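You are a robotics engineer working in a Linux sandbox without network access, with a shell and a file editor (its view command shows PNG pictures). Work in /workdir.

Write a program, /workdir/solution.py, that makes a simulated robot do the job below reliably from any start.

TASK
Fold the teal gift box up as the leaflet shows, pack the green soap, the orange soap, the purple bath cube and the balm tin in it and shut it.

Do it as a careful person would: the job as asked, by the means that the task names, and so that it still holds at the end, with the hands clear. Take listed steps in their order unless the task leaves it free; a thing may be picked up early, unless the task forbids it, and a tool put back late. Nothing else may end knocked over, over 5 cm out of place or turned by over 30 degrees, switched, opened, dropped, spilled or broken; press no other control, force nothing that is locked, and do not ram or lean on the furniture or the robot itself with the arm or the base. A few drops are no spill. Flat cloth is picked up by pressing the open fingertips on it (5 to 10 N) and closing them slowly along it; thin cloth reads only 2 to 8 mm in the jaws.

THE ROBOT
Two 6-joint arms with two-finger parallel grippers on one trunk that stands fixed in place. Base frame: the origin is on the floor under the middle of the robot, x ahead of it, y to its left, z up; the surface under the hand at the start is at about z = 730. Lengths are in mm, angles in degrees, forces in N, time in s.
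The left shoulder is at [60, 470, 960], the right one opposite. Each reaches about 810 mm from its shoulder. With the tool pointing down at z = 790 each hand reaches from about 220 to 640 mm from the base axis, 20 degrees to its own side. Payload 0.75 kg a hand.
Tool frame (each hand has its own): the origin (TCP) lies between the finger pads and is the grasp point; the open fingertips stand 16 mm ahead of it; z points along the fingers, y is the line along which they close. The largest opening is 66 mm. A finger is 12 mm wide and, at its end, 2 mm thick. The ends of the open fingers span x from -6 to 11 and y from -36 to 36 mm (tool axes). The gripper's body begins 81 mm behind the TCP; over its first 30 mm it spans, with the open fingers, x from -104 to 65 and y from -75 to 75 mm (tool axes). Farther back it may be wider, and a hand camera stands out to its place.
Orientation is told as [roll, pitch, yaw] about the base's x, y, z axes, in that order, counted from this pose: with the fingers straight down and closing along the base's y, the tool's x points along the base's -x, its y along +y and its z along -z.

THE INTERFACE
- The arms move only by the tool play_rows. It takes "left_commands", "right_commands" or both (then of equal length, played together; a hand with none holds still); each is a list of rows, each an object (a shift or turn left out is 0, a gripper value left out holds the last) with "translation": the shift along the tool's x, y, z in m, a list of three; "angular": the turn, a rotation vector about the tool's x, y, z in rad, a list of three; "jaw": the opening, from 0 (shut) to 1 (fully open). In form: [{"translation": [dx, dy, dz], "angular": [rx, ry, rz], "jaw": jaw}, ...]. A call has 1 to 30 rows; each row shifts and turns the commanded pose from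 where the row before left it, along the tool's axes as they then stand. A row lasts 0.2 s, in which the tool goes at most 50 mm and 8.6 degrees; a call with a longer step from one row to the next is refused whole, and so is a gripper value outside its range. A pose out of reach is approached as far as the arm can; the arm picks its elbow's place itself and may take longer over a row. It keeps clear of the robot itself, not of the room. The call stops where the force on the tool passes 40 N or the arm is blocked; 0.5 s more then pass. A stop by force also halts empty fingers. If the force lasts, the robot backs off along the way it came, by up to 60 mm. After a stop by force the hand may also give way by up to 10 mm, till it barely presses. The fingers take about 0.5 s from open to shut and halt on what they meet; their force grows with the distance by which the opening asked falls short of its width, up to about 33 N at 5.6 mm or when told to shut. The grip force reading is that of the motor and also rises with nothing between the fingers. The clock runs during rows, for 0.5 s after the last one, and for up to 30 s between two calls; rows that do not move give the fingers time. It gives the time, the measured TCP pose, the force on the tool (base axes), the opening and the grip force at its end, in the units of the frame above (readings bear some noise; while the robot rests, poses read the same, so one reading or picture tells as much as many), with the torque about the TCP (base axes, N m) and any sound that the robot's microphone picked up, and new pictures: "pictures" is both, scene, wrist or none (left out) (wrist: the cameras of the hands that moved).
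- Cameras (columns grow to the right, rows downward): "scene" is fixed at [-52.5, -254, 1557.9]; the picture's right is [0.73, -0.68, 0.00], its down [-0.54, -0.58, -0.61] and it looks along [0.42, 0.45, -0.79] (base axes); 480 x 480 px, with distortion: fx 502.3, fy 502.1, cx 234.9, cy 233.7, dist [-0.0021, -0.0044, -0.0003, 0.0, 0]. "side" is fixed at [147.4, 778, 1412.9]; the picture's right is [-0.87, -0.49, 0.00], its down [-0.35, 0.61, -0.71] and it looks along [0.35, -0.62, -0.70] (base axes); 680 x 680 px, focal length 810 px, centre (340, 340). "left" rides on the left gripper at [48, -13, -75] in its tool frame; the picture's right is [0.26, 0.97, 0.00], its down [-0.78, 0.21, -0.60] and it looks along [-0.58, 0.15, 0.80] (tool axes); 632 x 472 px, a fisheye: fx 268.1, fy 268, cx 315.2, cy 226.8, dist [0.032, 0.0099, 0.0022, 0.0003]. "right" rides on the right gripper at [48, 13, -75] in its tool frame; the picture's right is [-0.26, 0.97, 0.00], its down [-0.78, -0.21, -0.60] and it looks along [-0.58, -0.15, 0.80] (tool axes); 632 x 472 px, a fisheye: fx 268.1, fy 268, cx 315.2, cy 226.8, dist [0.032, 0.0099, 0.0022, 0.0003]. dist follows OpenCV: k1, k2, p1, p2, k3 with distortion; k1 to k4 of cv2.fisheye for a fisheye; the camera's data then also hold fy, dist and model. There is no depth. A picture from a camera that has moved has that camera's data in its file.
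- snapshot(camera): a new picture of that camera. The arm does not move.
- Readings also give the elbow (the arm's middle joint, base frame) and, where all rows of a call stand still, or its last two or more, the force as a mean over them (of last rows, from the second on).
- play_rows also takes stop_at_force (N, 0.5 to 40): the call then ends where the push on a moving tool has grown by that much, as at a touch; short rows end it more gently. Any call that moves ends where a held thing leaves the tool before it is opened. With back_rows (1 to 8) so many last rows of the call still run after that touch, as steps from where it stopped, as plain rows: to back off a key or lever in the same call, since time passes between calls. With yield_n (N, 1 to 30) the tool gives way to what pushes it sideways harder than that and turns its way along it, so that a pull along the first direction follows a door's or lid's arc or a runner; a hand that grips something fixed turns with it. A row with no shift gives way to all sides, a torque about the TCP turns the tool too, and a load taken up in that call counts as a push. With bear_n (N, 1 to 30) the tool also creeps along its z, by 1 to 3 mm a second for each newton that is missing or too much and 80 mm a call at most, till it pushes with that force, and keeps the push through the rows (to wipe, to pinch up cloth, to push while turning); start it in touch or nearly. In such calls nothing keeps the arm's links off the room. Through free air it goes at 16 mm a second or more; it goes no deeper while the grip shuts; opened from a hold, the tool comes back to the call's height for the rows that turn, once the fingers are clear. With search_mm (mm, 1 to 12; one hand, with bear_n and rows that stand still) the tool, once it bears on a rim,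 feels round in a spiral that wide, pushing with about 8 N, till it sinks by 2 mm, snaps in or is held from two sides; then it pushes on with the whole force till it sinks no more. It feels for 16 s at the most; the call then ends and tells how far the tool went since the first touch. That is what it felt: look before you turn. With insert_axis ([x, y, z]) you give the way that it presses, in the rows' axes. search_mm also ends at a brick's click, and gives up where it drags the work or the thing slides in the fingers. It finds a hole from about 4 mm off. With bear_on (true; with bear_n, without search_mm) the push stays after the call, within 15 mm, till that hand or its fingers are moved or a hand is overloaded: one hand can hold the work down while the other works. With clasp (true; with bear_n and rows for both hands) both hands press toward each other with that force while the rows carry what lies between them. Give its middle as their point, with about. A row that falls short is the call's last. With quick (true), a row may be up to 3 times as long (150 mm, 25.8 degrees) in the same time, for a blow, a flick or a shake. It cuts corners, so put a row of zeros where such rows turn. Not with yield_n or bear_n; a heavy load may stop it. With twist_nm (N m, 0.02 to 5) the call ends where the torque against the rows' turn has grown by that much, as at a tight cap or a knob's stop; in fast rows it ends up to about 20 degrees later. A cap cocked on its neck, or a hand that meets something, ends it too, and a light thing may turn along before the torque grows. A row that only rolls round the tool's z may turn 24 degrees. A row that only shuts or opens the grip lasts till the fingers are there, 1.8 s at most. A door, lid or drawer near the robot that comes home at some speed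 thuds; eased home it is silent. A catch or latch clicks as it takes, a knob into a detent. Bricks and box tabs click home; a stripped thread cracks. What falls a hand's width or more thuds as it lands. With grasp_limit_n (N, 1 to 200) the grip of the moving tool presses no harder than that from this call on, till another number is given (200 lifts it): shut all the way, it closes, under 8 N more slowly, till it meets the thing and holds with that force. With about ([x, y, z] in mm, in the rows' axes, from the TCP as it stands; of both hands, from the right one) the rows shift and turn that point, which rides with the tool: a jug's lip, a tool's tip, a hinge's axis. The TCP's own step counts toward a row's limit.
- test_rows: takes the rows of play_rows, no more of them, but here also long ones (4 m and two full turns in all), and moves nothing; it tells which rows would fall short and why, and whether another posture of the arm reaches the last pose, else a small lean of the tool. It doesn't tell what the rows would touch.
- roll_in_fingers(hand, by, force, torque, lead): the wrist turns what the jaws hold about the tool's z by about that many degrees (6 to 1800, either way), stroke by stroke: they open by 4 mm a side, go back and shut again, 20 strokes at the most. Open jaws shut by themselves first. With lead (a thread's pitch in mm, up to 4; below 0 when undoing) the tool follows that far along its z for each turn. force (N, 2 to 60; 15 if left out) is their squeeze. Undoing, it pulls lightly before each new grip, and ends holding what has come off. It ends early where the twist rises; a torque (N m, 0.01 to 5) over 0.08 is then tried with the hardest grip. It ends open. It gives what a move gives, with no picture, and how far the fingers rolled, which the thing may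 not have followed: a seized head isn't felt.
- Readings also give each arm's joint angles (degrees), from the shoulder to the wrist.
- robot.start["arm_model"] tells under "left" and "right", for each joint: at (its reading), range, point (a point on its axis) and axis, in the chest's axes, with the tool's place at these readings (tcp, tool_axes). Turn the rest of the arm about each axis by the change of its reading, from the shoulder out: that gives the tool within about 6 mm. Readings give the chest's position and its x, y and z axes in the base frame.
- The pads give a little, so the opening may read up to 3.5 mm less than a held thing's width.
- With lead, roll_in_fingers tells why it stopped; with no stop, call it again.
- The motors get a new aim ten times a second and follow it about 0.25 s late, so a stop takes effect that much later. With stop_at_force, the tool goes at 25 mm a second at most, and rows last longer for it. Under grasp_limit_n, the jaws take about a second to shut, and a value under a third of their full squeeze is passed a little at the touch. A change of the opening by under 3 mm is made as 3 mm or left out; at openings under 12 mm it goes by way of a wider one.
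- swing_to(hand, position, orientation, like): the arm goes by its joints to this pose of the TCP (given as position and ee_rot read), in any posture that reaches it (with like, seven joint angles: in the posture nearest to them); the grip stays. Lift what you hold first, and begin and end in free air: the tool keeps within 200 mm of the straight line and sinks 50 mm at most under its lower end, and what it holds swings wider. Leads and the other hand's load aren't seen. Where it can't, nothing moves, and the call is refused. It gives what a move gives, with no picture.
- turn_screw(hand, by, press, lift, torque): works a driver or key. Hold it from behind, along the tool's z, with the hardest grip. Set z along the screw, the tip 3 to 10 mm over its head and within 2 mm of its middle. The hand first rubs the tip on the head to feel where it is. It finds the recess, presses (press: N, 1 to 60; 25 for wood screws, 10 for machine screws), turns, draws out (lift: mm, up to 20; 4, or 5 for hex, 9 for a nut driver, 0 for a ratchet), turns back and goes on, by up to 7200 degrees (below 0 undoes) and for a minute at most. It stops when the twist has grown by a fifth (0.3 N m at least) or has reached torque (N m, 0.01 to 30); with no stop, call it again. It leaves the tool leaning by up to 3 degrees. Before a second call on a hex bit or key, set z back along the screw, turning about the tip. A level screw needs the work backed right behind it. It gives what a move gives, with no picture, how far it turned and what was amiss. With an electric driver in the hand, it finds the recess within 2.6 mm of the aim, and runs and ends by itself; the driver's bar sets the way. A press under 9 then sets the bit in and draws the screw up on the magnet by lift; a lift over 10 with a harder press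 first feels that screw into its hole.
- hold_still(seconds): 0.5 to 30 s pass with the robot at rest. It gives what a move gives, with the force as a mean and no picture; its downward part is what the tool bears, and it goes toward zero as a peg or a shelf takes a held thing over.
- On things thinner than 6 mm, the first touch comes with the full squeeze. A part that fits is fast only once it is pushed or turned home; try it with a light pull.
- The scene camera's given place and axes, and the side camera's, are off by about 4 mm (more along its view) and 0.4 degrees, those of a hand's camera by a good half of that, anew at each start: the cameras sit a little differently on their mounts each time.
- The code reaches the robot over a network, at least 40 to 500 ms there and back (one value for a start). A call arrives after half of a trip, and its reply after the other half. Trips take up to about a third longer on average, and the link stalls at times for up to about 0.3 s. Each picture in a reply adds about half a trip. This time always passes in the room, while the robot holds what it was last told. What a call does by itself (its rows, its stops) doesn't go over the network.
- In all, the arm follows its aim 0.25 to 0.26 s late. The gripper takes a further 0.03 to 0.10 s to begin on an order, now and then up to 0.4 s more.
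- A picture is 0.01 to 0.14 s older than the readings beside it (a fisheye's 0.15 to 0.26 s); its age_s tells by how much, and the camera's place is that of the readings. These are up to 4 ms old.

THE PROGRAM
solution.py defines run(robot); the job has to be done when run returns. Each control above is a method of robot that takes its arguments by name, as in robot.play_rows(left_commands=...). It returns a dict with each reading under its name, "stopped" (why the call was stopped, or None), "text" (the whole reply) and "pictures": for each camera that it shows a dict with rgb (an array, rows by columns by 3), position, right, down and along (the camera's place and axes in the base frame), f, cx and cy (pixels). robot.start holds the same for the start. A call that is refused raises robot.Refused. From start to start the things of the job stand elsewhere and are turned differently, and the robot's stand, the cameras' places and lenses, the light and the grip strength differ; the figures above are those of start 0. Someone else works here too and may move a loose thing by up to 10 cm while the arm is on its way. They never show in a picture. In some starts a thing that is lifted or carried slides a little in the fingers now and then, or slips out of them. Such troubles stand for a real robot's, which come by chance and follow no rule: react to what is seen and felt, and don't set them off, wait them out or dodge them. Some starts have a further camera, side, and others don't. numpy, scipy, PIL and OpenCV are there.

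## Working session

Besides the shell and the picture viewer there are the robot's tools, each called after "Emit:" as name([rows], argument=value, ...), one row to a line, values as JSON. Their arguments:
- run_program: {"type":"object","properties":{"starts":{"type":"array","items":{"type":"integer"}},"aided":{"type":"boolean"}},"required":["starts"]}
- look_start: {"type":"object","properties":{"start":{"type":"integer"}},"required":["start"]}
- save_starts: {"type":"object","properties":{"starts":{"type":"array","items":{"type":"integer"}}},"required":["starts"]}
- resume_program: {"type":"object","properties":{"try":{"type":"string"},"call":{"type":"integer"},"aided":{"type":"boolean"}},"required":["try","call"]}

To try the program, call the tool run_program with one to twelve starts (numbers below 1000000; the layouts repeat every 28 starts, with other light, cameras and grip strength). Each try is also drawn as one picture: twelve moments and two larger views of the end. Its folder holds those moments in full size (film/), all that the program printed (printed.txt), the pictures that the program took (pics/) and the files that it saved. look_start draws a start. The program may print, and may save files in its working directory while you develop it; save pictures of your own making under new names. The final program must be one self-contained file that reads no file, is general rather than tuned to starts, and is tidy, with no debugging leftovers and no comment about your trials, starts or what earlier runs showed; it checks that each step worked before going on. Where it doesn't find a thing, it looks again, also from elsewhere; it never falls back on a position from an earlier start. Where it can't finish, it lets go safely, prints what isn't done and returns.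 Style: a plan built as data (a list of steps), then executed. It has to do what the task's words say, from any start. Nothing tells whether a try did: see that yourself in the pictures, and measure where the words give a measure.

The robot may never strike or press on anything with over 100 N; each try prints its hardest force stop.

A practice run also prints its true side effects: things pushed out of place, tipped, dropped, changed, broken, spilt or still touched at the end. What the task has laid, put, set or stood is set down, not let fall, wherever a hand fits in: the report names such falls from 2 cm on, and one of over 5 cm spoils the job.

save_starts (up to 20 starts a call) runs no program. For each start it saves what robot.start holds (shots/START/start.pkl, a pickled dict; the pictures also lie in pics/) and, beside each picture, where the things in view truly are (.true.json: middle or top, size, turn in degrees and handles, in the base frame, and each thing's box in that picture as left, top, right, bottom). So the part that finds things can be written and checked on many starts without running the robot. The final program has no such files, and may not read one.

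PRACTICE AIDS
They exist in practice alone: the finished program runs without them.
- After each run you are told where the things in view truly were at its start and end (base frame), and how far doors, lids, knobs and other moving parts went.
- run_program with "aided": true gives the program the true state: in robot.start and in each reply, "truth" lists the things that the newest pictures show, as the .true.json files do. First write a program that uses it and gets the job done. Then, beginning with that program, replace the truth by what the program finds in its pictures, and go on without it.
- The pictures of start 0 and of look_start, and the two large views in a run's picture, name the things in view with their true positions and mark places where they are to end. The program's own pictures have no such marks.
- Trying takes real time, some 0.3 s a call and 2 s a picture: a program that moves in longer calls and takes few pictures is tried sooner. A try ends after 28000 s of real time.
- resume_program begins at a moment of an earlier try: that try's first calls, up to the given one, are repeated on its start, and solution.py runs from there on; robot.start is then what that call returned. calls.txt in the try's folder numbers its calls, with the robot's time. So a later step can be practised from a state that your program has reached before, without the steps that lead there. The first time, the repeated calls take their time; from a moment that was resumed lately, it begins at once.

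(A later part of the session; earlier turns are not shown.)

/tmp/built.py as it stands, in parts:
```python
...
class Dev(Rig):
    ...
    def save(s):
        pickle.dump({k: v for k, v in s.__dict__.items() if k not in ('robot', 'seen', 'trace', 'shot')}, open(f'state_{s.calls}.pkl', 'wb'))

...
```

View /tmp/o.png

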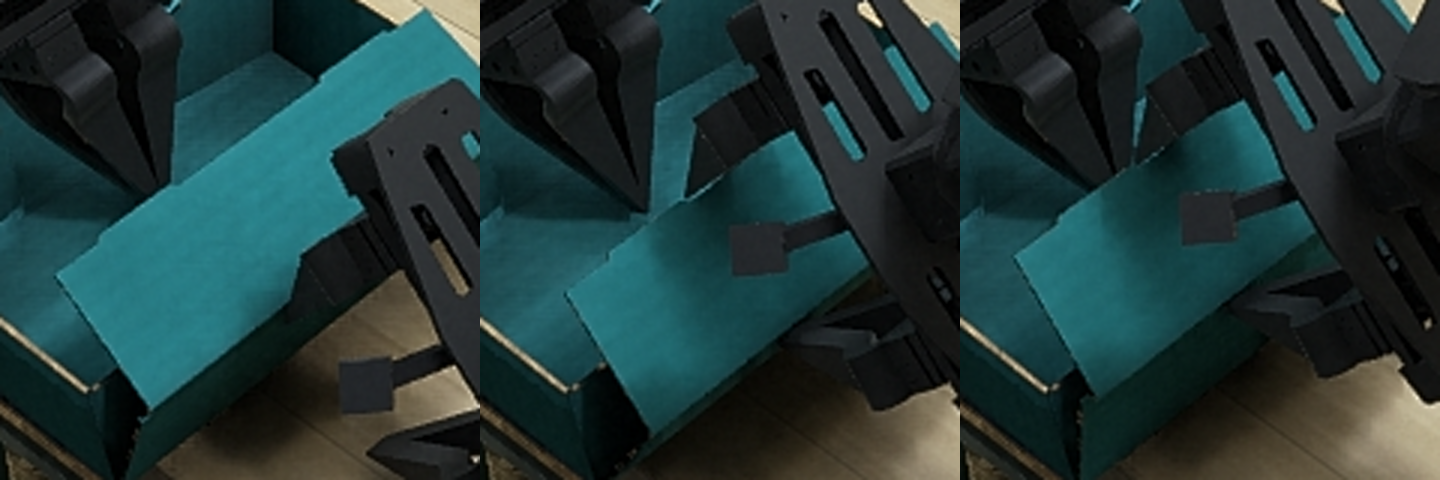

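```bash
cd /workdir && md5sum solution.py dev/final_073.py && ls runs | tail -20 && ls runs/073_start94 && cat runs/073_start94/printed.txt | head -50
```

```text
8778c8415f81acd152d112907fd35f68  solution.py
8778c8415f81acd152d112907fd35f68  dev/final_073.py
069_start79
069_start80
069_start81
069_start82
069_start83
070_start59
071_start59
072_start78
073_start108
073_start109
073_start127
073_start131
073_start84
073_start85
073_start86
073_start87
073_start88
073_start89
073_start90
073_start94
calls.txt
film
film.png
pics
printed.txt
solution.py
lift a side: the box isn't found
lift a side: the box isn't found
lift a side: the box isn't found
lift a side: the box isn't found
lift a side: the box isn't found
lift a side: the box isn't found
lift a side: the box isn't found
lift a side: the box isn't found
lift a side: the box isn't found
lift a side: the box isn't found
lift a side: the box isn't found
lift a side: the box isn't found
lift a side: the box isn't found
lift a side: the box isn't found
lift a side: the box isn't found
lift a side: the box isn't found
lift a side: the box isn't found
Not done: lift a side; stand up the right side; stand up the left side; turn in three ears; turn in the last ear; roll the front wall over and lock it; stand up the right lid wing; stand up the left lid wing; stand up the lid flap; raise the back wall; pack the balm tin; pack the purple bath cube; pack the orange soap; pack the green soap; look the packing over; see that the balm tin lies well; see that the purple bath cube lies well; see that the orange soap lies well; see that the green soap lies well; shut the lid
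```

```bash
cd /workdir && wc -l src/*.py && cat src/g_handling.py
```

```text
   160 src/a_geometry.py
   100 src/b_blank.py
   105 src/c_picture.py
   263 src/d_world.py
   315 src/e_motion.py
    94 src/f_survey.py
   271 src/g_handling.py
   516 src/h_folding.py
   219 src/i_packing.py
    86 src/z_plan.py
  2129 total
SIDES, WINGS = ("right side", "left side"), ("right lid wing", "left lid wing")
LEANS = {(flip, pitch): 14 * abs(pitch) for flip in (0, 180) for pitch in (0, 13, -13, 20, -20)}

# Where the box's middle has to lie for each kind of work: the best place, the ranges of x and y,
# and points in the box's frame where a hand needs room on the table.
STATIONS = {
    "sides": ((422, 235), (400, 448), (170, 340), [(165, 0), (-165, 0)]),
    "ears": ((352, 210), (335, 402), (185, 280), [(-55, -185), (74, -185)]),
    "front": ((342, 198), (325, 358), (175, 218), [(-50, -165), (0, -165)]),
    "wings": ((425, 175), (400, 465), (110, 260), [(160, 186), (0, 292)]),
    "packing": ((340, 115), (324, 362), (100, 190), [(-70, -70)]),
    "shutting": ((342, 185), (325, 360), (168, 205), [(-70, -70)]),
}


def over(y, z, flip, pitch=0.0, roll=0.0, opening=0.0):
    """In a crease's frame: jaws that close across the crease, the inner finger's tip at y and z."""
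    return shift(0, y, z) @ turn(X, roll) @ shift(y=opening / 2) @ turn(Y, pitch) @ turn(Z, flip) @ DOWN


def camera_over(point, height, yaw=0.0, lean=0.0):
    return shift(*point[:2], TABLE + height) @ turn(Z, yaw) @ tool(48, 0, 0, 0, 0, lean)


def hover(rig, hand, point, height, yaw=0.0, lean=0.0):
    """Takes the hand's camera to a height over a point, or as near to it as the arm can."""
    shoulder = rig.arms[hand].chain.shoulder[:2]
    for nearer in np.arange(0, 0.6, 0.04):
        pose = camera_over(point + nearer * (shoulder + (330, 0) - point), height, yaw, lean)
        if rig.reach(hand, [pose]):
            return rig.travel(hand, pose, height, jaw=OPEN)
    raise Failed(f"the {hand} camera can't be taken there")


def best_view(rig, height, used):
    """The left hand's pose at a height from which its camera would tell most about the box."""
    world, arm, options = rig.world, rig.arms[LEFT], []
    vaguest = max(NAMES[1:], key=world.spread)
    focus = edge_points(world.panels())[EDGE_OWNERS == INDEX[vaguest]].mean(0)
    for x, y, yaw in product((-80, 0, 80), (-60, 20, 100, 180), (-90, 0, 90)):
        point = apply(world.box(), (x, y, 0))
        pose = camera_over(point, height, yaw)
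        for q in rig.reach(LEFT, [pose]):
            count, spreads = world.foresee(LEFT, q, arm.mount, arm.sight)
            cost = spreads[ANGLES].clip(1.5).sum() + 200 / (count + 1) + 0.004 * np.abs(q - arm.aim).sum()
            cost += 0.006 * max(norm(point - focus), 120) * (world.spread(vaguest) > 5)
            options.append((cost + 10 * sum(np.abs(q - other).max() < 20 for other in used), pose))
    if not options:
        raise Failed("the left camera can't be taken over the box")
    return min(options, key=lambda option: option[0])[1]


def inspect(rig):
    """Measures the box from above, from as many places as it takes to be sure of it.

    Where it isn't found, looks again from higher up and searches more widely.
    """
    world, used, misses, view, earlier, found = rig.world, [], 0, None, None, 0
    while len(used) < 4 + misses and misses < 4:
        height = min(max(160, world.height() + 40) + 30 * misses, 260)
        rig.travel(LEFT, best_view(rig, height, used), height, jaw=OPEN)
        used.append(rig.arms[LEFT].aim)
        before, seen = world.belief(), rig.look(LEFT, earlier)
        if seen:
            view, earlier, found = seen, earlier or before, found + 1
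            if rig.share >= (SURE if found == 1 else 0.72) and set(world.unsure()) <= {"wall top"}:
                break
        elif not view:
            world.loosen(*((8, 3), (25, 8), (35, 15), (35, 15))[misses])
            world.doubt(8, *(panel for panel in NAMES[1:] if world.spread(panel) > 2))
            misses += 1
    if not view:
        raise Failed("the box isn't found")
    return view


def approach(rig, hand, pose, jaw, height=100.0):
    """Takes the hand to pose() and looks from there; a box that isn't as expected is searched for first."""
    rig.world.loosen(1.5, 0.5)
    rig.travel(hand, pose(), height, jaw)
    if not rig.look(hand) and hand == LEFT and not rig.arms[RIGHT].push.any():
        rig.world.loosen(9, 3)
        inspect(rig)
        rig.travel(hand, pose(), height, jaw)
        rig.look(hand)


def hold(rig, hand, place, press, above=42.0, height=100.0, jaw=0.0):
    """Holds the box down with the fingertips at a place in its frame."""
    world = rig.world
    approach(rig, hand, lambda: world.box() @ shift(z=above) @ place, OPEN, height)
    rig.stay(hand, jaw=jaw, hold=0, grasp_limit_n=200)
    rig.settle(hand, lambda: world.box() @ shift(z=8) @ place)
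    rig.move(hand, world.box() @ place, step=4, push=-2 * Z, hold=1)
    rig.stay(hand, push=-press * Z)


def grip_card(rig, hand, force=200):
    rig.stay(hand, jaw=0, hold=0 if force > 30 else 3, grasp_limit_n=force)
    if rig.arms[hand].width > 5:
        raise Failed("the jaws didn't shut on the card")


def pinch(rig, panel, flip, pitch=0.0):
    """Straddles a raised panel, scoops it upright and grips it; gives the grip's pose in the crease's frame."""
    world, length = rig.world, LENGTH[panel]

    def straddle():
        """The panel's free edge, the fingertips' height, and the inner fingertip's place and the opening."""
        _, out, top = polar(length, max(world.angle(panel), 12))
        low = max(3.0, top - 21 + 1.5 * (54 - length) / 2)
        foot = out * low / top
        opening = np.clip(abs(out - foot) + 14, 24, OPEN)
        return top, low, (out + foot - opening) / 2, opening

    def above():
        top, _, inner, opening = straddle()
        return world.crease(panel) @ over(inner, top + 25, flip, pitch, 0, opening)

    def around():
        _, low, inner, opening = straddle()
        return world.crease(panel) @ over(inner, low, flip, pitch, 0, opening)

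    approach(rig, LEFT, above, straddle()[3], max(100, world.height() + 30))
    rig.move(LEFT, above(), jaw=straddle()[3], grasp_limit_n=200)
    rig.settle(LEFT, around, look=world.angle(panel) < 60)
    crease, angle, depth = world.crease(panel), max(world.angle(panel), 12), straddle()[0] - straddle()[1]
    poses, jaws = [], []
    for a in [angle] * 2 + list(steps(angle, 85, 6)) if angle < 80 else []:
        _, out, top = polar(length, a)
        gap = depth * cos(a) / sin(a)
        poses.append(crease @ over(out - gap, top - depth, flip, pitch, 0, gap))
        jaws.append(max(0.0, gap - 3))
    grip = over(0, length - depth, flip, pitch)
    if poses:
        world.doubt(10, panel)
        world.loosen(8, 2)
    rig.follow(LEFT, poses + [crease @ grip] * 2, jaw=jaws + [0, 0])
    if rig.arms[LEFT].width > 4:
        grip = shift(z=4) @ grip
        rig.move(LEFT, crease @ shift(z=6) @ grip, hold=3)
        rig.move(LEFT, crease @ grip)
    grip_card(rig, LEFT)
    return grip


def on_table(points, places):
    """Points of the box's frame as complex numbers, with the box at each of the places."""
    return (points[:, :2] @ (1, 1j)) * np.exp(1j * np.radians(places[..., 2:])) + (places[..., :2] @ (1, 1j))[..., None]


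def crowding(rig, points, places):
    """By how many mm points of the box's frame come too near to other things, with the box at each of the places."""
    flat = on_table(points, places)
    cells = (np.stack([flat.real, flat.imag], -1) - GRID[0, 0]) / CELL
    room = sample(rig.clearance, cells[..., ::-1].clip(0, vec(*rig.clearance.shape[::-1]) - 1))
    room = np.where(points[:, 2] > 10, np.minimum(room, flat.real - 170), room)
    return np.maximum(0, 14 - room.min(-1))


def footprint(rig):
    return edge_points(placed_panels(np.eye(4), rig.world.x[ANGLES]))[::6]


def better_place(rig, station):
    """Where the box should be moved for a kind of work, or None if it lies well enough."""
    best, xs, ys, needed = STATIONS[station]
    points = np.vstack([footprint(rig), [(x, y, 0) for x, y in needed]])
    places = np.array([(x, y, 0) for x in np.linspace(xs[0] + 12, xs[1] - 10, 4) for y in np.arange(ys[0] + 10, ys[1] - 5, 5)])
    crowded = crowding(rig, points, places)
    choice = (6 * crowded + norm(places[:, :2] - best)).argmin()
    now = rig.world.x[BOX]
    inside = xs[0] < now[0] < xs[1] and ys[0] < now[1] < ys[1] and abs(wrap(now[2])) < 6
    near = norm(now[:2] - places[choice, :2]) < 14 or not (station == "packing" or rig.troubled)
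    return None if inside and near and crowding(rig, points, now[None])[0] < crowded[choice] + 9 else places[choice]


def strain(rig, points):
    """By how many mm points on the table, as complex numbers, lie beyond where the left hand works with ease."""
    distance = abs(points - rig.arms[LEFT].chain.shoulder[:2] @ (1, 1j))
    return np.maximum.reduce([distance - 565, 270 - distance, 262 - points.real]).clip(0)


def free_way(rig, goal, handle):
    """Poses that take the box to a place past the other things, with its point handle well within the arm's reach."""
    start, middle = rig.world.x[BOX], 48j
    share, ways, detours = np.linspace(0, 1, 41), [], []
    first, last = (place[0] + 1j * place[1] + middle * np.exp(1j * np.radians(place[2])) for place in (start, goal))
    spin = wrap(goal[2] - start[2])
    for spin in [spin] + [spin - 360 * np.sign(spin)] * int(abs(spin) > 140):
        for timing in ((0, 1), (0.3, 1), (0, 0.7), (0.3, 0.7)):
            yaw = start[2] + np.interp(share, timing, (0, spin))
            for bow in (x + 1j * y for x in range(-120, 121, 20) for y in range(-120, 121, 30)):
                centre = first + (last - first) * share + bow * np.minimum(1, 1.3 * sin(180 * share))
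                centre = centre - middle * np.exp(1j * np.radians(yaw))
                ways.append(np.stack([centre.real, centre.imag, yaw], 1))
                detours.append(abs(bow) + 10 * (timing != (0, 1)))
    ways = np.array(ways)
    crowded = crowding(rig, footprint(rig), ways[:, ::2])
    strained = strain(rig, on_table(handle[None], ways)).max((1, 2))
    way = ways[(crowded.max(1) + 2 * crowded.mean(1) + strained + 0.03 * np.array(detours)).argmin()]
    progress = np.r_[0, np.cumsum(norm(np.diff(way, axis=0) * (1, 1, 3)) + 1e-6)]
    return [lying(*(np.interp(done, progress, part) for part in way.T)) for done in steps(0, progress[-1], 12)]


def carry(rig, goal):
    """Takes the box by a raised side and slides it toward a place."""
    world = rig.world
    side = SIDES[0] if world.angle(SIDES[0]) > 60 else max(SIDES, key=world.angle)
    crease, before = CREASE[INDEX[side]], world.angle(side)
    way = [world.box()] + free_way(rig, goal, crease[:3, 3])

    def merit(lean):
        poses = [way[0] @ crease @ over(40 * cos(before), 3, *lean)] + [pose @ crease @ over(0, 33, *lean) for pose in way]
        found = rig.reach(LEFT, poses)
        return len(found) - 0.01 * LEANS[lean] + 0.03 * min([*map(rig.arms[LEFT].chain.margin, found), 20])

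    grip = crease @ pinch(rig, side, *max(LEANS, key=merit))
    way = [shift(z=1.5) @ pose @ grip for pose in free_way(rig, goal, crease[:3, 3])]
    rig.play(LEFT, rig.reach(LEFT, way, rig.arms[LEFT].aim), hold=1)
    world.put(rig.tip(LEFT) @ inverse(grip), 7, 3)
    world.attempt(side, max(before, 48), 8 if before < 70 else 2)
    rig.release(LEFT, OPEN if before < 70 else 26)
    rig.withdraw(LEFT, height=max(120, world.height() + 30))


def make_room(rig, station):
    """Brings the box to where a kind of work can be done, unless it is there."""
    for _ in range(4):
        goal, rig.troubled = better_place(rig, station), False
        if goal is None:
            return
        carry(rig, goal)
        inspect(rig)
    raise Failed("the box doesn't stay where it is put")


def slide(rig, move):
    """Drags the flat blank along with the fingertips pressed on it."""
    world, place = rig.world, tool(0, 45, CARD / 2, -rig.world.x[2])
    hold(rig, LEFT, place, 9)
    rig.move(LEFT, shift(*move) @ rig.goal(LEFT), step=12, push=-9 * Z, hold=1)
    world.put(rig.tip(LEFT) @ inverse(place), 9, 3)
    rig.withdraw(LEFT)


def survey(rig):
    """Finds the blank, learns the left arm's errors from it and maps what else stands on the table."""
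    world = rig.world
    for hand in HANDS:
        rig.cross(hand, PARKED[hand], 200, OPEN)
    views = rig.fixed_views()
    seen, place = find_blank(views)
    if seen < 0.6:
        hover(rig, LEFT, vec(400, 220), 270)
        seen, place = find_blank(views + [rig.view(LEFT)])
    if seen < 0.5:
        raise Failed("the blank isn't found")
    world.put(lying(*place), 0, 0)
    rig.places = {item: find_item(views, item)[1] for item in ITEMS}
    for offset, height, yaw, lean in (((0, 40), 170, 0, 0), ((-20, 0), 120, 80, 15), ((20, 90), 120, -80, -15)):
        hover(rig, LEFT, apply(world.box(), (*offset, 0))[:2], height, yaw, lean)
        views.append(rig.look(LEFT) or inspect(rig))
    rig.clearance = map_clearance(views, world.box(), rig.places.values())


def acquaint_right(rig):
    """Learns the right arm's errors from a few looks at the box."""
    for place in (tool(0, -260, 170, 90, -10, -20), tool(-60, -250, 120, 45, -10, -25), tool(-40, -220, 100, 0, -15, -25)):
        rig.travel(RIGHT, rig.world.box() @ place, 150, jaw=OPEN)
        rig.look(RIGHT)
```

```bash
cd /workdir && sed -n 1,200p src/h_folding.py
```

```text
LIFTED = 17.0  # From this angle on a finger gets behind a panel.
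FRONT, LID = ("front wall", "wall top", "inner wall"), ("back wall", "lid", "lid flap")
LID_PLACE, LID_SPAN = 40.0, 32.0  # Where a finger guides the lid: from the lid's middle line and from its end.


def spring_back(angle):
    """Where a crease comes to rest after it has been held at an angle."""
    return 0.59 * angle - 2


def lever_stance(rig, panel):
    """How the jaws take a panel for levering: its crease, the free edge, the inner tip's distance, the opening and the tilt."""
    world = rig.world
    crease, angle = world.crease(panel), world.angle(panel)
    if panel == "inner wall":
        crease, angle = world.box() @ CREASE[INDEX[panel]], angle + 1.1 * world.angle("wall top")
    _, out, top = polar(LENGTH[panel], max(angle, 0))
    play = 4.5 if top < 2 else 6.0
    back = min(OPEN - out - play, 10 if top < 2 else 30)
    return crease, top, back, back + out + play, np.clip(0.6 * top - 2.7, -1.5, 2.5)


def planted(crease, lean, back, width, roll, z=CARD / 2):
    """Jaws across a crease, rolled over their inner fingertip, which stands back from it on the card."""
    return crease @ over(-back, z + 2 * sin(max(roll, 0)), *lean, roll, width)


def lever(rig, panel):
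    """Raises a low panel with one fingertip planted inside its crease and the other behind its free edge.

    The jaws roll over the planted tip.
    """
    world, length, roll = rig.world, LENGTH[panel], 46.0

    def rolling(lean):
        crease, _, back, opening, _ = lever_stance(rig, panel)
        return [planted(crease, lean, back, opening, r) for r in np.linspace(0, roll, 5)]

    def hovering(height=None):
        crease, top, back, opening, tilt = lever_stance(rig, panel)
        return planted(crease, lean, back, opening, tilt, 6 if height is None else top + height)

    lean = rig.easiest(LEFT, {lean: cost + 70 * rig.stances[panel, lean[0]] for lean, cost in LEANS.items()}, rolling)
    approach(rig, LEFT, lambda: hovering(25), lever_stance(rig, panel)[3])
    rig.move(LEFT, hovering(25), jaw=lever_stance(rig, panel)[3], grasp_limit_n=200)
    rig.settle(LEFT, hovering, 2, look=True)
    crease, top, back, opening, tilt = lever_stance(rig, panel)
    flat, inner, at = top < 2, 1 if lean[0] else -1, partial(planted, crease, lean, back)
    if flat:
        tilt += (0, -1, 1)[rig.stances[panel, lean[0]] % 3]
        rig.stances[panel, lean[0]] += 1
    finger = 0 if flat else inner * opening / 2
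    rig.move(LEFT, at(opening, tilt), step=2, jaw=opening, push=-2 * Z, finger=finger)
    rig.stay(LEFT, hold=1, push=-14 * Z, finger=finger)
    snug = np.sqrt(length ** 2 - top ** 2) + back - 4
    rig.stay(LEFT, jaw=snug, hold=0, grasp_limit_n=14 if flat else 7, push=-14 * Z, finger=finger)
    rolls, firm = np.r_[tilt, steps(tilt, 22, 1.8), steps(22, roll, 4)], 19 if top < 5 else 14
    presses = np.interp(rolls, (0, 8, 20, 34), (14, firm, firm, 11))
    contact = max(top - opening * sin(tilt), 1) + back * sin(rolls)
    gaps = np.maximum(np.sqrt((length ** 2 - contact ** 2).clip(0)) + back * cos(rolls), back / cos(roll) + 5)
    world.loosen(7, 2.5)
    world.expect(panel, max(world.angle(panel), 8) + 6, 14)
    rig.follow(LEFT, list(map(at, gaps, rolls)), jaw=gaps - 12,
               push=-np.outer(presses, Z), finger=inner * gaps[-1] / 2, grasp_limit_n=8)
    widths = steps(gaps[-1], OPEN, 14)
    easing = [at(w, roll - 10 * (k + 1) / len(widths), 6) for k, w in enumerate(widths)]
    rig.follow(LEFT, [at(gaps[-1], roll, 2), at(gaps[-1], roll, 4)] + easing, jaw=[None, None, *widths], grasp_limit_n=200)
    rig.release(LEFT, OPEN)
    rig.move(LEFT, shift(*-5 * crease[:3, 1]) @ at(OPEN, roll / 2, length + 20))


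def overbend(rig, panel, angle):
    """Presses a standing panel down toward its parent with one fingertip, while the other is planted on the parent."""
    world, length, before = rig.world, LENGTH[panel], rig.world.angle(panel)
    out = length * max(cos(before), 0) + 8
    back = min(OPEN - out, 50)

    def pressing(a):
        """The opening and the roll that put the outer fingertip on the panel at this angle."""
        _, y, z = back * Y + polar(0.59 * back, a) + polar(CARD / 2, a - 90)
        return np.hypot(y, z), np.degrees(np.arctan2(z, y))

    def standing(z):
        return planted(world.crease(panel), lean, back, back + out, 4, z)

    way = [*np.linspace((back + out, 4), pressing(100), 7), *map(pressing, steps(100, angle, 7))]
    lean = rig.easiest(LEFT, LEANS, lambda lean: [planted(world.crease(panel), lean, back, *stage) for stage in way[::3] + way[-1:]])
    approach(rig, LEFT, lambda: standing(length + 20), back + out)
    rig.move(LEFT, standing(length + 20), jaw=back + out, grasp_limit_n=200)
    rig.settle(LEFT, lambda: standing(8))
    poses, widths = [planted(world.crease(panel), lean, back, *stage) for stage in way], [width for width, _ in way]
    inner = 1 if lean[0] else -1
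    rig.move(LEFT, poses[0], step=2, push=-2 * Z, finger=inner * widths[0] / 2)
    world.loosen(6, 2.5)
    world.attempt(panel, max(before, spring_back(angle)), 7)
    rig.follow(LEFT, poses, jaw=widths, push=-12 * Z, finger=inner * widths[-1] / 2, grasp_limit_n=20, hold=2)
    rig.wait(5)
    rig.follow(LEFT, poses[-2:3:-1], jaw=widths[-2:3:-1], push=-4 * Z, finger=inner * widths[-1] / 2, grasp_limit_n=200)
    rig.follow(LEFT, [shift(z=z) @ poses[4] for z in (2, 4, 7)])
    rig.overbent.add(panel)
    rig.release(LEFT, widths[4])
    rig.move(LEFT, standing(length + 20))


def bend(rig, panel, angle):
    """Pinches a raised panel and holds it overbent for a while."""
    world = rig.world
    flip, pitch = rig.easiest(LEFT, LEANS, lambda lean: [
        world.crease(panel) @ pose for pose in [over(30, 5, *lean)] +
        [turn(X, a) @ over(0, 32, *lean) for a in np.linspace(0, angle - 90, 6)]])
    before = world.angle(panel)
    grip, crease = pinch(rig, panel, flip, pitch), world.crease(panel)
    angles = steps(90, angle, 5)
    way = rig.within_reach(LEFT, [crease @ turn(X, a - 90) @ grip for a in angles])
    angle = max(angles[:len(way)], default=90)
    world.loosen(7, 2.5)
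    world.attempt(panel, max(before, spring_back(angle)), 10)
    rig.follow(LEFT, way, push=-2 * Z, hold=1)
    rig.wait(5)
    rig.follow(LEFT, [crease @ turn(X, a) @ grip for a in steps(angle - 90, 2, 8)])
    rig.release(LEFT, 24 if angle > 130 else OPEN)
    rig.withdraw(LEFT)


def lift_a_side(rig):
    """Levers up a side, so that the blank can be taken by it; if none is well placed, slides the blank first."""
    now = rig.world.x[BOX]
    moves = vec(*product(range(-100, 101, 20), range(-100, 101, 20), [0]))
    bother = sum(crowding(rig, footprint(rig), now + share * moves) for share in (0.5, 1)) / 4
    costs = []
    for side in SIDES:
        points = apply(CREASE[INDEX[side]], [(0, LENGTH[side], 0), (0, -150, 0)])
        costs.append(strain(rig, on_table(points, now + moves)).max(1) + 0.5 * crowding(rig, points[:1], now + moves) + bother
                     + 0.05 * norm(moves) + 6 * moves.any(1) - 0.3 * rig.world.angle(side))
    side, choice = np.unravel_index(np.argmin(costs), np.shape(costs))
    if moves[choice].any():
        slide(rig, moves[choice])
    else:
        lever(rig, SIDES[side])
    inspect(rig)


def stand_up(rig, panel, rest, station):
    """One stroke toward leaving a panel standing at about the angle rest."""
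    make_room(rig, station)
    angle, needed = rig.world.angle(panel), (rest + 2) / 0.59
    if angle < LIFTED:
        lever(rig, panel)
    elif angle < 68:
        bend(rig, panel, min(needed, 147))
    else:
        overbend(rig, panel, needed + 2)
    inspect(rig)


def turn_ear(rig, ear):
    """Pinches an ear from above and swings it in, well past square."""
    world, side, hinge = rig.world, PANELS[ear][0], CREASE[INDEX[ear]]
    right, back = np.sign(hinge[:2, 3])

    def at(angle, depth=20.0, level=True):
        grip = frame([right * back * Y, -back * Z, -right * X], (right * (143.5 - depth), back * 90.2, 0))
        pose, foot = world.panels()[INDEX[side]] @ turn(hinge[:3, 0], angle, hinge[:3, 3]) @ grip, world.crease(side)
        tilted = turn(foot[:3, 0], 84 - world.angle(side), foot[:3, 3]) @ pose
        return tilted if level else frame(tilted[:3, :3].T, pose[:3, 3])

    approach(rig, LEFT, lambda: at(world.angle(ear), -25, False), 26)
    start = world.angle(ear)
    rig.postures(LEFT, [at(a) for a in steps(start, 152, 7)])
    rig.move(LEFT, at(start, -5, False))
    rig.settle(LEFT, lambda: at(start, level=False))
    grip_card(rig, LEFT)
    world.attempt(ear, 84, 12)
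    world.doubt(3, side)
    world.loosen(2.5, 1.5)
    rig.follow(LEFT, [at(a) for a in steps(start, 152, 7)], hold=1)
    rig.wait(5)
    rig.follow(LEFT, [at(a) for a in steps(152, 88, 8)])
    rig.release(LEFT, 22)
    rig.move(LEFT, at(88, -30))


def turn_ears(rig, ears, x):
    """Swings ears in while the right hand holds the blank down by its inner wall, at x."""
    world = rig.world
    make_room(rig, "ears")
    if world.looks[RIGHT] < 3:
        acquaint_right(rig)
    places = {(lean, short): tool(x - short, -161, CARD / 2, 0, -9 * (lean > 25), -lean)
              for lean, short in product(range(21, 52, 5), (0, 12, 24, 36))}
    stance = rig.easiest(RIGHT, {(lean, short): 4 * abs(lean - 31) + 20 * short for lean, short in places},
                         lambda stance: [shift(z=z) @ world.box() @ places[stance] for z in (42, 0)])
    hold(rig, RIGHT, places[stance], 13, height=70)
    for ear in ears:
        if world.angle(ear) < 76:
            turn_ear(rig, ear)
    rig.withdraw(RIGHT, height=70)
    hover(rig, LEFT, world.x[:2], 170, 90)
    if not rig.look(LEFT) or rig.share < SURE or world.unsure():
        inspect(rig)
```

```bash
cd /workdir && cat src/e_motion.py
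```

```text
OPEN = 66.0
FRICTION = vec(0.15, 0.52, 0.33, 0.13, 0.23, 0.16)  # Degrees by which each unloaded joint trails its command.
STIFFNESS = vec(2.4, 4.6, 4.0, 0.7, 1.1, 0.3)  # N m per degree

# Points of the gripper's rail and of its camera parts; below PLATFORM_TOP they keep beyond PLATFORM_EDGE.
BULK = np.array([(x, y, -h) for spans in (((-36, 28), (-77, 77), (92, 128)), ((-124, -36), (-25, 25), (110, 160)),
                                          ((20, 63), (-29, 29), (82, 112)))
                 for x, y, h in product(*(np.linspace(a, b, (b - a) // 12 + 2) for a, b in spans))])
PLATFORM_EDGE, PLATFORM_TOP = 186.0, 842.0
PARKED = {LEFT: tool(330, 430, 930), RIGHT: tool(310, -290, 930)}
OTHER = {LEFT: RIGHT, RIGHT: LEFT}


def hand_points(width):
    """Points of the gripper and along its fingers' edges, without their tips."""
    return np.vstack([BULK, [(x, sign * (width / 2 + y), -h) for h in range(14, 68, 3) for sign in (1, -1)
                             for x in (-4.8 - 0.35 * h, 4.8 + 0.21 * h) for y in (0, 2.7 + 0.4 * h)]])


class Failed(Exception):
    """A step could not be done."""


class Arm:
    """One arm's readings and the command that it was last given."""

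    def __init__(self, name, start):
        self.name = name
        self.chain = Chain(start["arm_model"][name], vec(*start["chest position"]))
        self.read(start)
        self.forget(0.75)
        self.sight = Picture(start["pictures"][name])
        self.mount = self.given_mount = inverse(self.reading) @ self.sight.pose
        self.mount_matches = 30

    def read(self, reply):
        def value(key):
            return np.array(reply[f"{self.name}_{key}"], float)

        tool = shift(*value("position"))
        tool[:3, :3] = Rotation.from_euler("xyz", value("ee_rot"), degrees=True).as_matrix()
        self.reading = tool @ DOWN @ TIP
        self.q = self.chain.solve(self.reading, value("joint angles")[JOINTS])[0]
        self.width, self.grip, self.force = float(value("width")), float(value("grip_force")), value("contact_force")

    def sag(self, q):
        """Degrees by which each joint has to be led against the weight that it bears."""
        tip, points, axes = self.chain.forward(q)
        wrist, hand = (np.cross(axes, point - points)[:, 2] / 1000 for point in (points[4], tip[:3, 3]))
        return wrist * (0, 2.68, 1.2, 0, 0, 0) + hand * (0, 0, 0, 1.84, 0.53, 0)

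    def relax(self):
        self.aim, self.way = self.q.copy(), np.zeros(6)
        self.push, self.finger, self.jaw = np.zeros(3), 0.0, None

    def forget(self, sagged=0.25):
        """After a stop the robot goes on from about where the arm is."""
        self.relax()
        self.command, self.lessons = self.chain.forward(self.q + sagged * self.sag(self.q))[0], 0

    def row(self, q, jaw, push, finger):
        """The row that brings the joints to q, leading each by its friction and by its share of the push."""
        self.way = np.clip(self.way + (q - self.aim) / 0.08, -1, 1)
        self.aim, self.finger = q, finger
        self.push = self.push + (push - self.push) * min(1.0, 9.0 / (norm(push - self.push) + 1e-9))
        tip, points, axes = self.chain.forward(q)
        torque = np.cross(axes, apply(tip, Y * finger) - points) @ self.push / 1000
        way, sag = self.way.copy(), self.sag(q)
        way[1] = max(way[1], min(0.0, -1 - self.push[2] / 5))
        lead = sag + way * (FRICTION - (0, 0.46 * sag[1], 0, 0, 0, 0)) + torque / STIFFNESS
        wanted = self.chain.forward(q + lead)[0] @ inverse(TIP)
        last = self.command @ inverse(TIP)
        move, spin = difference(last, wanted)
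        share = min(1.0, 49.0 / (norm(move) + 1e-9), 8.5 / (norm(spin) + 1e-9))
        self.command = displaced(last, share * move, share * spin) @ TIP
        row = {"translation": list(share * move @ last[:3, :3] / 1000),
               "angular": list(np.radians(share * spin @ last[:3, :3]))}
        if jaw is not None and jaw != self.jaw:
            row["jaw"], self.jaw = float(np.clip(jaw / OPEN, 0, 1)), jaw
        return row

    def learn(self):
        """Refines what the robot's command is taken to be, from where the arm has come to rest in free air."""
        move, spin = difference(self.chain.forward(self.aim)[0], self.reading)
        self.lessons += 1
        gain = 0.8 / self.lessons
        self.command = displaced(self.command, max(gain, 0.35) * move.clip(-8 * gain - 2, 8 * gain + 2),
                                 max(0.7 * gain, 0.15) * spin.clip(-1, 1))


class Rig:
    """The robot with what is known about the room."""

    def __init__(self, robot):
        self.robot = robot
        self.arms = {hand: Arm(hand, robot.start) for hand in HANDS}
        self.world = World({hand: arm.chain for hand, arm in self.arms.items()})
        self.fixed_cameras = [name for name in robot.start["pictures"] if name not in HANDS]
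        self.clearance, self.share, self.clicks, self.troubled, self.covered = None, 0.0, 0, False, False
        self.packed, self.places, self.handed_over, self.looked_over = set(), {}, None, False
        self.stances, self.overbent = Counter(), set()
        for hand, arm in self.arms.items():
            self.check_mount(hand, arm.sight)
            arm.sight.hide_fingers(arm.mount, OPEN)

    def check_mount(self, hand, picture):
        arm = self.arms[hand]
        if arm.width > OPEN - 1 and arm.mount_matches < 44:
            mount, matches = fit_mount(picture, arm.given_mount, arm.width)
            if matches > arm.mount_matches:
                arm.mount, arm.mount_matches = mount, matches

    def tip(self, hand):
        return self.world.tip(hand, self.arms[hand].q)

    def goal(self, hand):
        return self.world.tip(hand, self.arms[hand].aim)

    def call(self, control, **arguments):
        reply = getattr(self.robot, control)(**arguments)
        self.clicks += str(reply.get("heard")).count("click")
        if control != "snapshot":
            for hand, arm in self.arms.items():
                before = arm.q
                arm.read(reply)
                self.world.arm_moved(hand, norm(arm.q - before))
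        return reply

    def play(self, hand, postures, jaw=None, hold=0, push=(0, 0, 0), finger=0.0, **options):
        """Runs through joint postures; tells whether the run came to its end.

        The push is a force that the tips are to exert, at the place finger along their closing line.
        The jaws' opening and the push are given for all postures or for each.
        A run that is stopped while it pushes on purpose, or because card left the jaws, is taken up again.
        """
        arm, pushes = self.arms[hand], np.broadcast_to(push, (len(postures), 3))
        rows = list(zip(postures, jaw if np.ndim(jaw) else [jaw] * len(postures), pushes))
        rows += rows[-1:] * hold
        stops, share = 0, 1.0
        while rows:
            commands = [arm.row(q, opening, share * force, finger) for q, opening, force in rows[:30]]
            reply = self.call("play_rows", **{hand + "_commands": commands}, **options)
            if any("out of reach" in key for key in reply):
                arm.forget()
                return False
            if not reply["stopped"]:
                rows = rows[30:]
                continue
            stops += 1
            emptied = "left the tool" in reply["stopped"]
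            self.recover(hand)
            if stops > 3 or not (emptied or pushes.any()):
                return False
            row = re.search(r"row (\d+)", reply["stopped"])
            rows = rows[max(0, min(int(row[1]), len(rows)) - 2) if row else 0:]
            share *= 1.0 if emptied else 0.6
        return True

    def recover(self, hand):
        """A stop ends all commands, so a hand that was holding the work down takes that up again."""
        for name, arm in self.arms.items():
            aim, push, finger = arm.aim, arm.push, arm.finger
            arm.forget()
            if name != hand and push.any():
                self.call("play_rows", **{name + "_commands": [arm.row(aim, None, push, finger) for _ in range(3)]})

    def release(self, hand, opening):
        """Opens the jaws where they stand, and makes sure of it."""
        for _ in range(3):
            self.stay(hand, jaw=opening, hold=1, grasp_limit_n=200)
            if self.arms[hand].width > opening - 4:
                return
            self.arms[hand].jaw = None
        raise Failed(f"the {hand} jaws don't open")

    def reach(self, hand, poses, q=None):
        """Joint postures along poses, as far as the arm can take them."""
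        found = []
        for pose in poses:
            q, miss = self.world.joints(hand, pose, q)
            bulk = apply(pose, BULK)
            cramped = ((bulk[:, 0] < PLATFORM_EDGE) & (bulk[:, 2] < PLATFORM_TOP)).any()
            if miss > 0.5 or cramped or self.arms[hand].chain.margin(q) < 1.2:
                break
            found.append(q)
        return found

    def postures(self, hand, poses, q=None):
        found = self.reach(hand, poses, q)
        if len(found) < len(poses):
            raise Failed(f"a pose is out of the {hand} arm's reach")
        return found

    def within_reach(self, hand, poses):
        """The poses that the arm can go through from where it is, up to the first that it can't."""
        return poses[:len(self.reach(hand, poses, self.arms[hand].aim))]

    def effort(self, hand, poses, spare=0.0):
        """How awkward it is to go to the first of these poses and through the rest; infinite if it can't be done."""
        arm, found = self.arms[hand], self.reach(hand, poses)
        if len(found) < len(poses) or min(map(arm.chain.margin, found)) < spare:
            return np.inf
        tight = max(0.0, 9 - min(map(arm.chain.margin, found)))
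        return np.abs(np.diff(found, axis=0)).sum() + 0.1 * np.abs(found[0] - arm.aim).sum() + 15 * tight

    def easiest(self, hand, options, poses):
        """Of options, each with its own cost, the one whose poses suit the arm best."""
        efforts = {option: cost + self.effort(hand, poses(option)) for option, cost in options.items()}
        if not np.isfinite(min(efforts.values())):
            raise Failed(f"the work is out of the {hand} arm's reach")
        return min(efforts, key=efforts.get)

    def follow(self, hand, poses, **options):
        """Runs through poses; fails if the arm is stopped on its way."""
        if not self.play(hand, self.postures(hand, poses, self.arms[hand].aim), **options):
            raise Failed(f"the {hand} arm was stopped")

    def move(self, hand, pose, step=30.0, swing=6.0, **options):
        self.follow(hand, line(self.goal(hand), pose, step, swing), **options)

    def check_place(self, hand, within=9.0):
        if norm((self.tip(hand) - self.goal(hand))[:3, 3]) > within:
            self.arms[hand].lessons = 0
            raise Failed(f"the {hand} hand is held off its place")

    def stay(self, hand, hold=2, **options):
        self.play(hand, [self.arms[hand].aim], hold=hold, **options)

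    def wait(self, seconds):
        self.call("hold_still", seconds=seconds)

    def sweep(self, hand, start, end):
        """Joint postures straight from one to another, spaced to fit the rows' limits."""
        chain = self.arms[hand].chain
        count = int(np.abs(end - start).max() / 8) + 1
        while True:
            postures = [start + (end - start) * k / count for k in range(count + 1)]
            poses = [chain.forward(q)[0] for q in postures]
            if all(norm(move) < 42 and norm(spin) < 8 for move, spin in map(difference, poses, poses[1:])):
                return postures[1:]
            count += 1 + count // 10

    def lifted(self, hand, q, level):
        """The posture q, with the fingertips raised to a level if they are below it."""
        pose = self.world.tip(hand, q)
        return (self.reach(hand, [shift(z=level - pose[2, 3]) @ pose], q) or [q])[0] if pose[2, 3] < level else q

    def cross(self, hand, pose, height, jaw):
        """Goes up to a height over the table, across to a place above the pose and down to it."""
        arm, here = self.arms[hand], self.goal(hand)
        rise, fall = (line(end, shift(z=max(0, TABLE + height - end[2, 3])) @ end) for end in (here, pose))
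        rise = self.reach(hand, rise, arm.aim) or [arm.aim]
        last = self.postures(hand, [pose])
        fall = last + self.reach(hand, fall, last[0])
        level = min(self.world.tip(hand, q)[2, 3] for q in (rise[-1], fall[-1]))
        postures = rise + [self.lifted(hand, q, level) for q in self.sweep(hand, rise[-1], fall[-1])] + fall[::-1]
        if not self.play(hand, postures, jaw=[None] * len(rise) + [jaw] * (len(postures) - len(rise)), hold=1):
            raise Failed(f"the {hand} arm was stopped on its way")
        arm.learn()

    def park(self, hand):
        if norm(self.goal(hand)[:3, 3] - PARKED[hand][:3, 3]) > 30:
            self.cross(hand, PARKED[hand], max(130, self.world.height() + 50) if hand == LEFT else 130, OPEN)

    def travel(self, hand, pose, height=100.0, jaw=None):
        """Crosses over to a pose; the other hand gets out of the way first, unless it is holding the work."""
        if not self.arms[OTHER[hand]].push.any():
            self.park(OTHER[hand])
        self.cross(hand, pose, height, jaw)

    def withdraw(self, hand, back=0.0, height=120.0):
        """Eases off, draws the fingers back along themselves and lifts them, as far as the arm can."""
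        here = self.goal(hand)
        out = shift(z=3) @ here @ shift(z=-back)
        poses = line(here, shift(z=3) @ here, 1.5) + line(shift(z=3) @ here, out, 15)
        poses += line(out, shift(z=max(0, TABLE + height - out[2, 3])) @ out)
        self.play(hand, self.reach(hand, poses, self.arms[hand].aim))

    def picture(self, hand):
        """A picture from the hand once it has come to rest; the picture's place renews the readings."""
        arm = self.arms[hand]
        time.sleep(0.3)
        picture = Picture(self.call("snapshot", camera=hand)["pictures"][hand])
        arm.reading = picture.pose @ inverse(arm.given_mount)
        arm.q = arm.chain.solve(arm.reading, arm.q)[0]
        self.check_mount(hand, picture)
        picture.hide_fingers(arm.mount, arm.width)
        return picture

    def fixed_views(self):
        pictures = [Picture(self.call("snapshot", camera=name)["pictures"][name]) for name in self.fixed_cameras]
        return [(picture, picture.pose) for picture in pictures]

    def view(self, hand):
        """A picture from the hand, with the camera's true pose."""
        picture = self.picture(hand)
        return picture, self.tip(hand) @ self.arms[hand].mount

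    def look(self, hand, earlier=None):
        """Measures the box from where the hand is; gives the view, or None if the box isn't found in it."""
        arm, picture = self.arms[hand], self.picture(hand)
        self.share = self.world.observe(hand, arm.q, arm.mount, picture, earlier)
        return (picture, self.tip(hand) @ arm.mount) if self.share >= FOUND else None

    def settle(self, hand, target, within=2.5, look=False):
        """Brings the tips through free air to target(), which is worked out anew after a look."""
        arm = self.arms[hand]
        for attempt in range(3):
            self.move(hand, target(), step=10, hold=2)
            if look and attempt == 0:
                self.look(hand)
            self.check_place(hand)
            arm.learn()
            if norm((self.tip(hand) - target())[:3, 3]) < within:
                return
```

```bash
cd /workdir && head -45 runs/073_start94/calls.txt | cut -c1-260; ls runs/073_start94/pics | head -40; cat dev/last_looks.py
```

```text
1 4.0 s play_rows
2 6.1 s play_rows
3 6.2 s snapshot
4 6.4 s snapshot
5 10.9 s play_rows
6 11.4 s snapshot
7 15.3 s play_rows
8 15.8 s snapshot
9 22.2 s play_rows
10 22.6 s snapshot
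11 26.5 s play_rows
12 26.9 s snapshot
13 28.0 s play_rows
14 29.4 s play_rows
15 29.9 s snapshot
16 31.4 s play_rows
17 32.6 s play_rows
18 33.9 s play_rows
19 34.9 s play_rows
20 36.0 s play_rows
21 41.3 s play_rows
22 42.6 s play_rows
23 43.6 s play_rows
24 45.0 s play_rows
25 48.2 s play_rows
26 48.6 s snapshot
27 55.5 s play_rows
28 55.9 s snapshot
29 58.9 s play_rows
30 59.4 s snapshot
31 66.5 s play_rows
32 66.9 s snapshot
33 71.3 s play_rows
34 75.5 s play_rows
35 75.9 s snapshot
36 83.5 s play_rows
37 84.0 s snapshot
38 87.3 s play_rows
39 87.7 s snapshot
40 95.0 s play_rows
41 95.5 s snapshot
42 99.9 s play_rows
43 104.1 s play_rows
44 104.5 s snapshot
45 111.9 s play_rows
000_left.json
000_left.png
000_right.json
000_right.png
000_scene.json
000_scene.png
000_side.json
000_side.png
004_scene.json
004_scene.png
005_side.json
005_side.png
007_left.json
007_left.png
010_left.json
010_left.png
013_left.json
013_left.png
015_left.json
015_left.png
019_left.json
019_left.png
033_left.json
033_left.png
036_left.json
036_left.png
038_left.json
038_left.png
041_left.json
041_left.png
045_left.json
045_left.png
048_left.json
048_left.png
050_left.json
050_left.png
053_left.json
053_left.png
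057_left.json
057_left.png
"""last_looks.py RUN: the look into the packed box of each start -> /tmp/o.png"""
import sys, glob, json, numpy as np
from PIL import Image, ImageDraw
tiles=[]
for d in sorted(glob.glob(f'/workdir/runs/{sys.argv[1]}_start*'), key=lambda d:int(d.split('start')[-1])):
    fs=sorted(glob.glob(d+'/pics/*_left.json'), key=lambda f:int(f.split('/')[-1].split('_')[0]))
    c=[f for f in fs if (lambda j: abs(j['position'][2]-730-170-91)<9 and j['along'][0]>.5 and 280<j['position'][0]<340 and j['position'][1]<200)(json.load(open(f)))]
    im=Image.open(c[-1][:-4]+'png').crop((200,0,500,230)); ImageDraw.Draw(im).text((4,215),d.split('/')[-1]+' '+c[-1].split('/')[-1],fill='red'); tiles.append(im)
W=Image.new('RGB',(1200,230*((len(tiles)+3)//4)))
for i,t in enumerate(tiles): W.paste(t,(300*(i%4),230*(i//4)))
W.save('/tmp/o.png')
```

```bash
cd /workdir && python3 -c "
from PIL import Image
fs=['015_left','019_left','033_left','036_left']
W=Image.new('RGB',(1264,944))
for i,f in enumerate(fs): W.paste(Image.open(f'runs/073_start94/pics/{f}.png'),(632*(i%2),472*(i//2)))
W.save('/tmp/o.png')"; ls runs/073_start94/film
```

```text
00_0s.png
01_22s.png
02_41s.png
03_76s.png
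04_112s.png
05_140s.png
06_186s.png
07_227s.png
08_289s.png
09_364s.png
10_428s.png
11_526s.png
```

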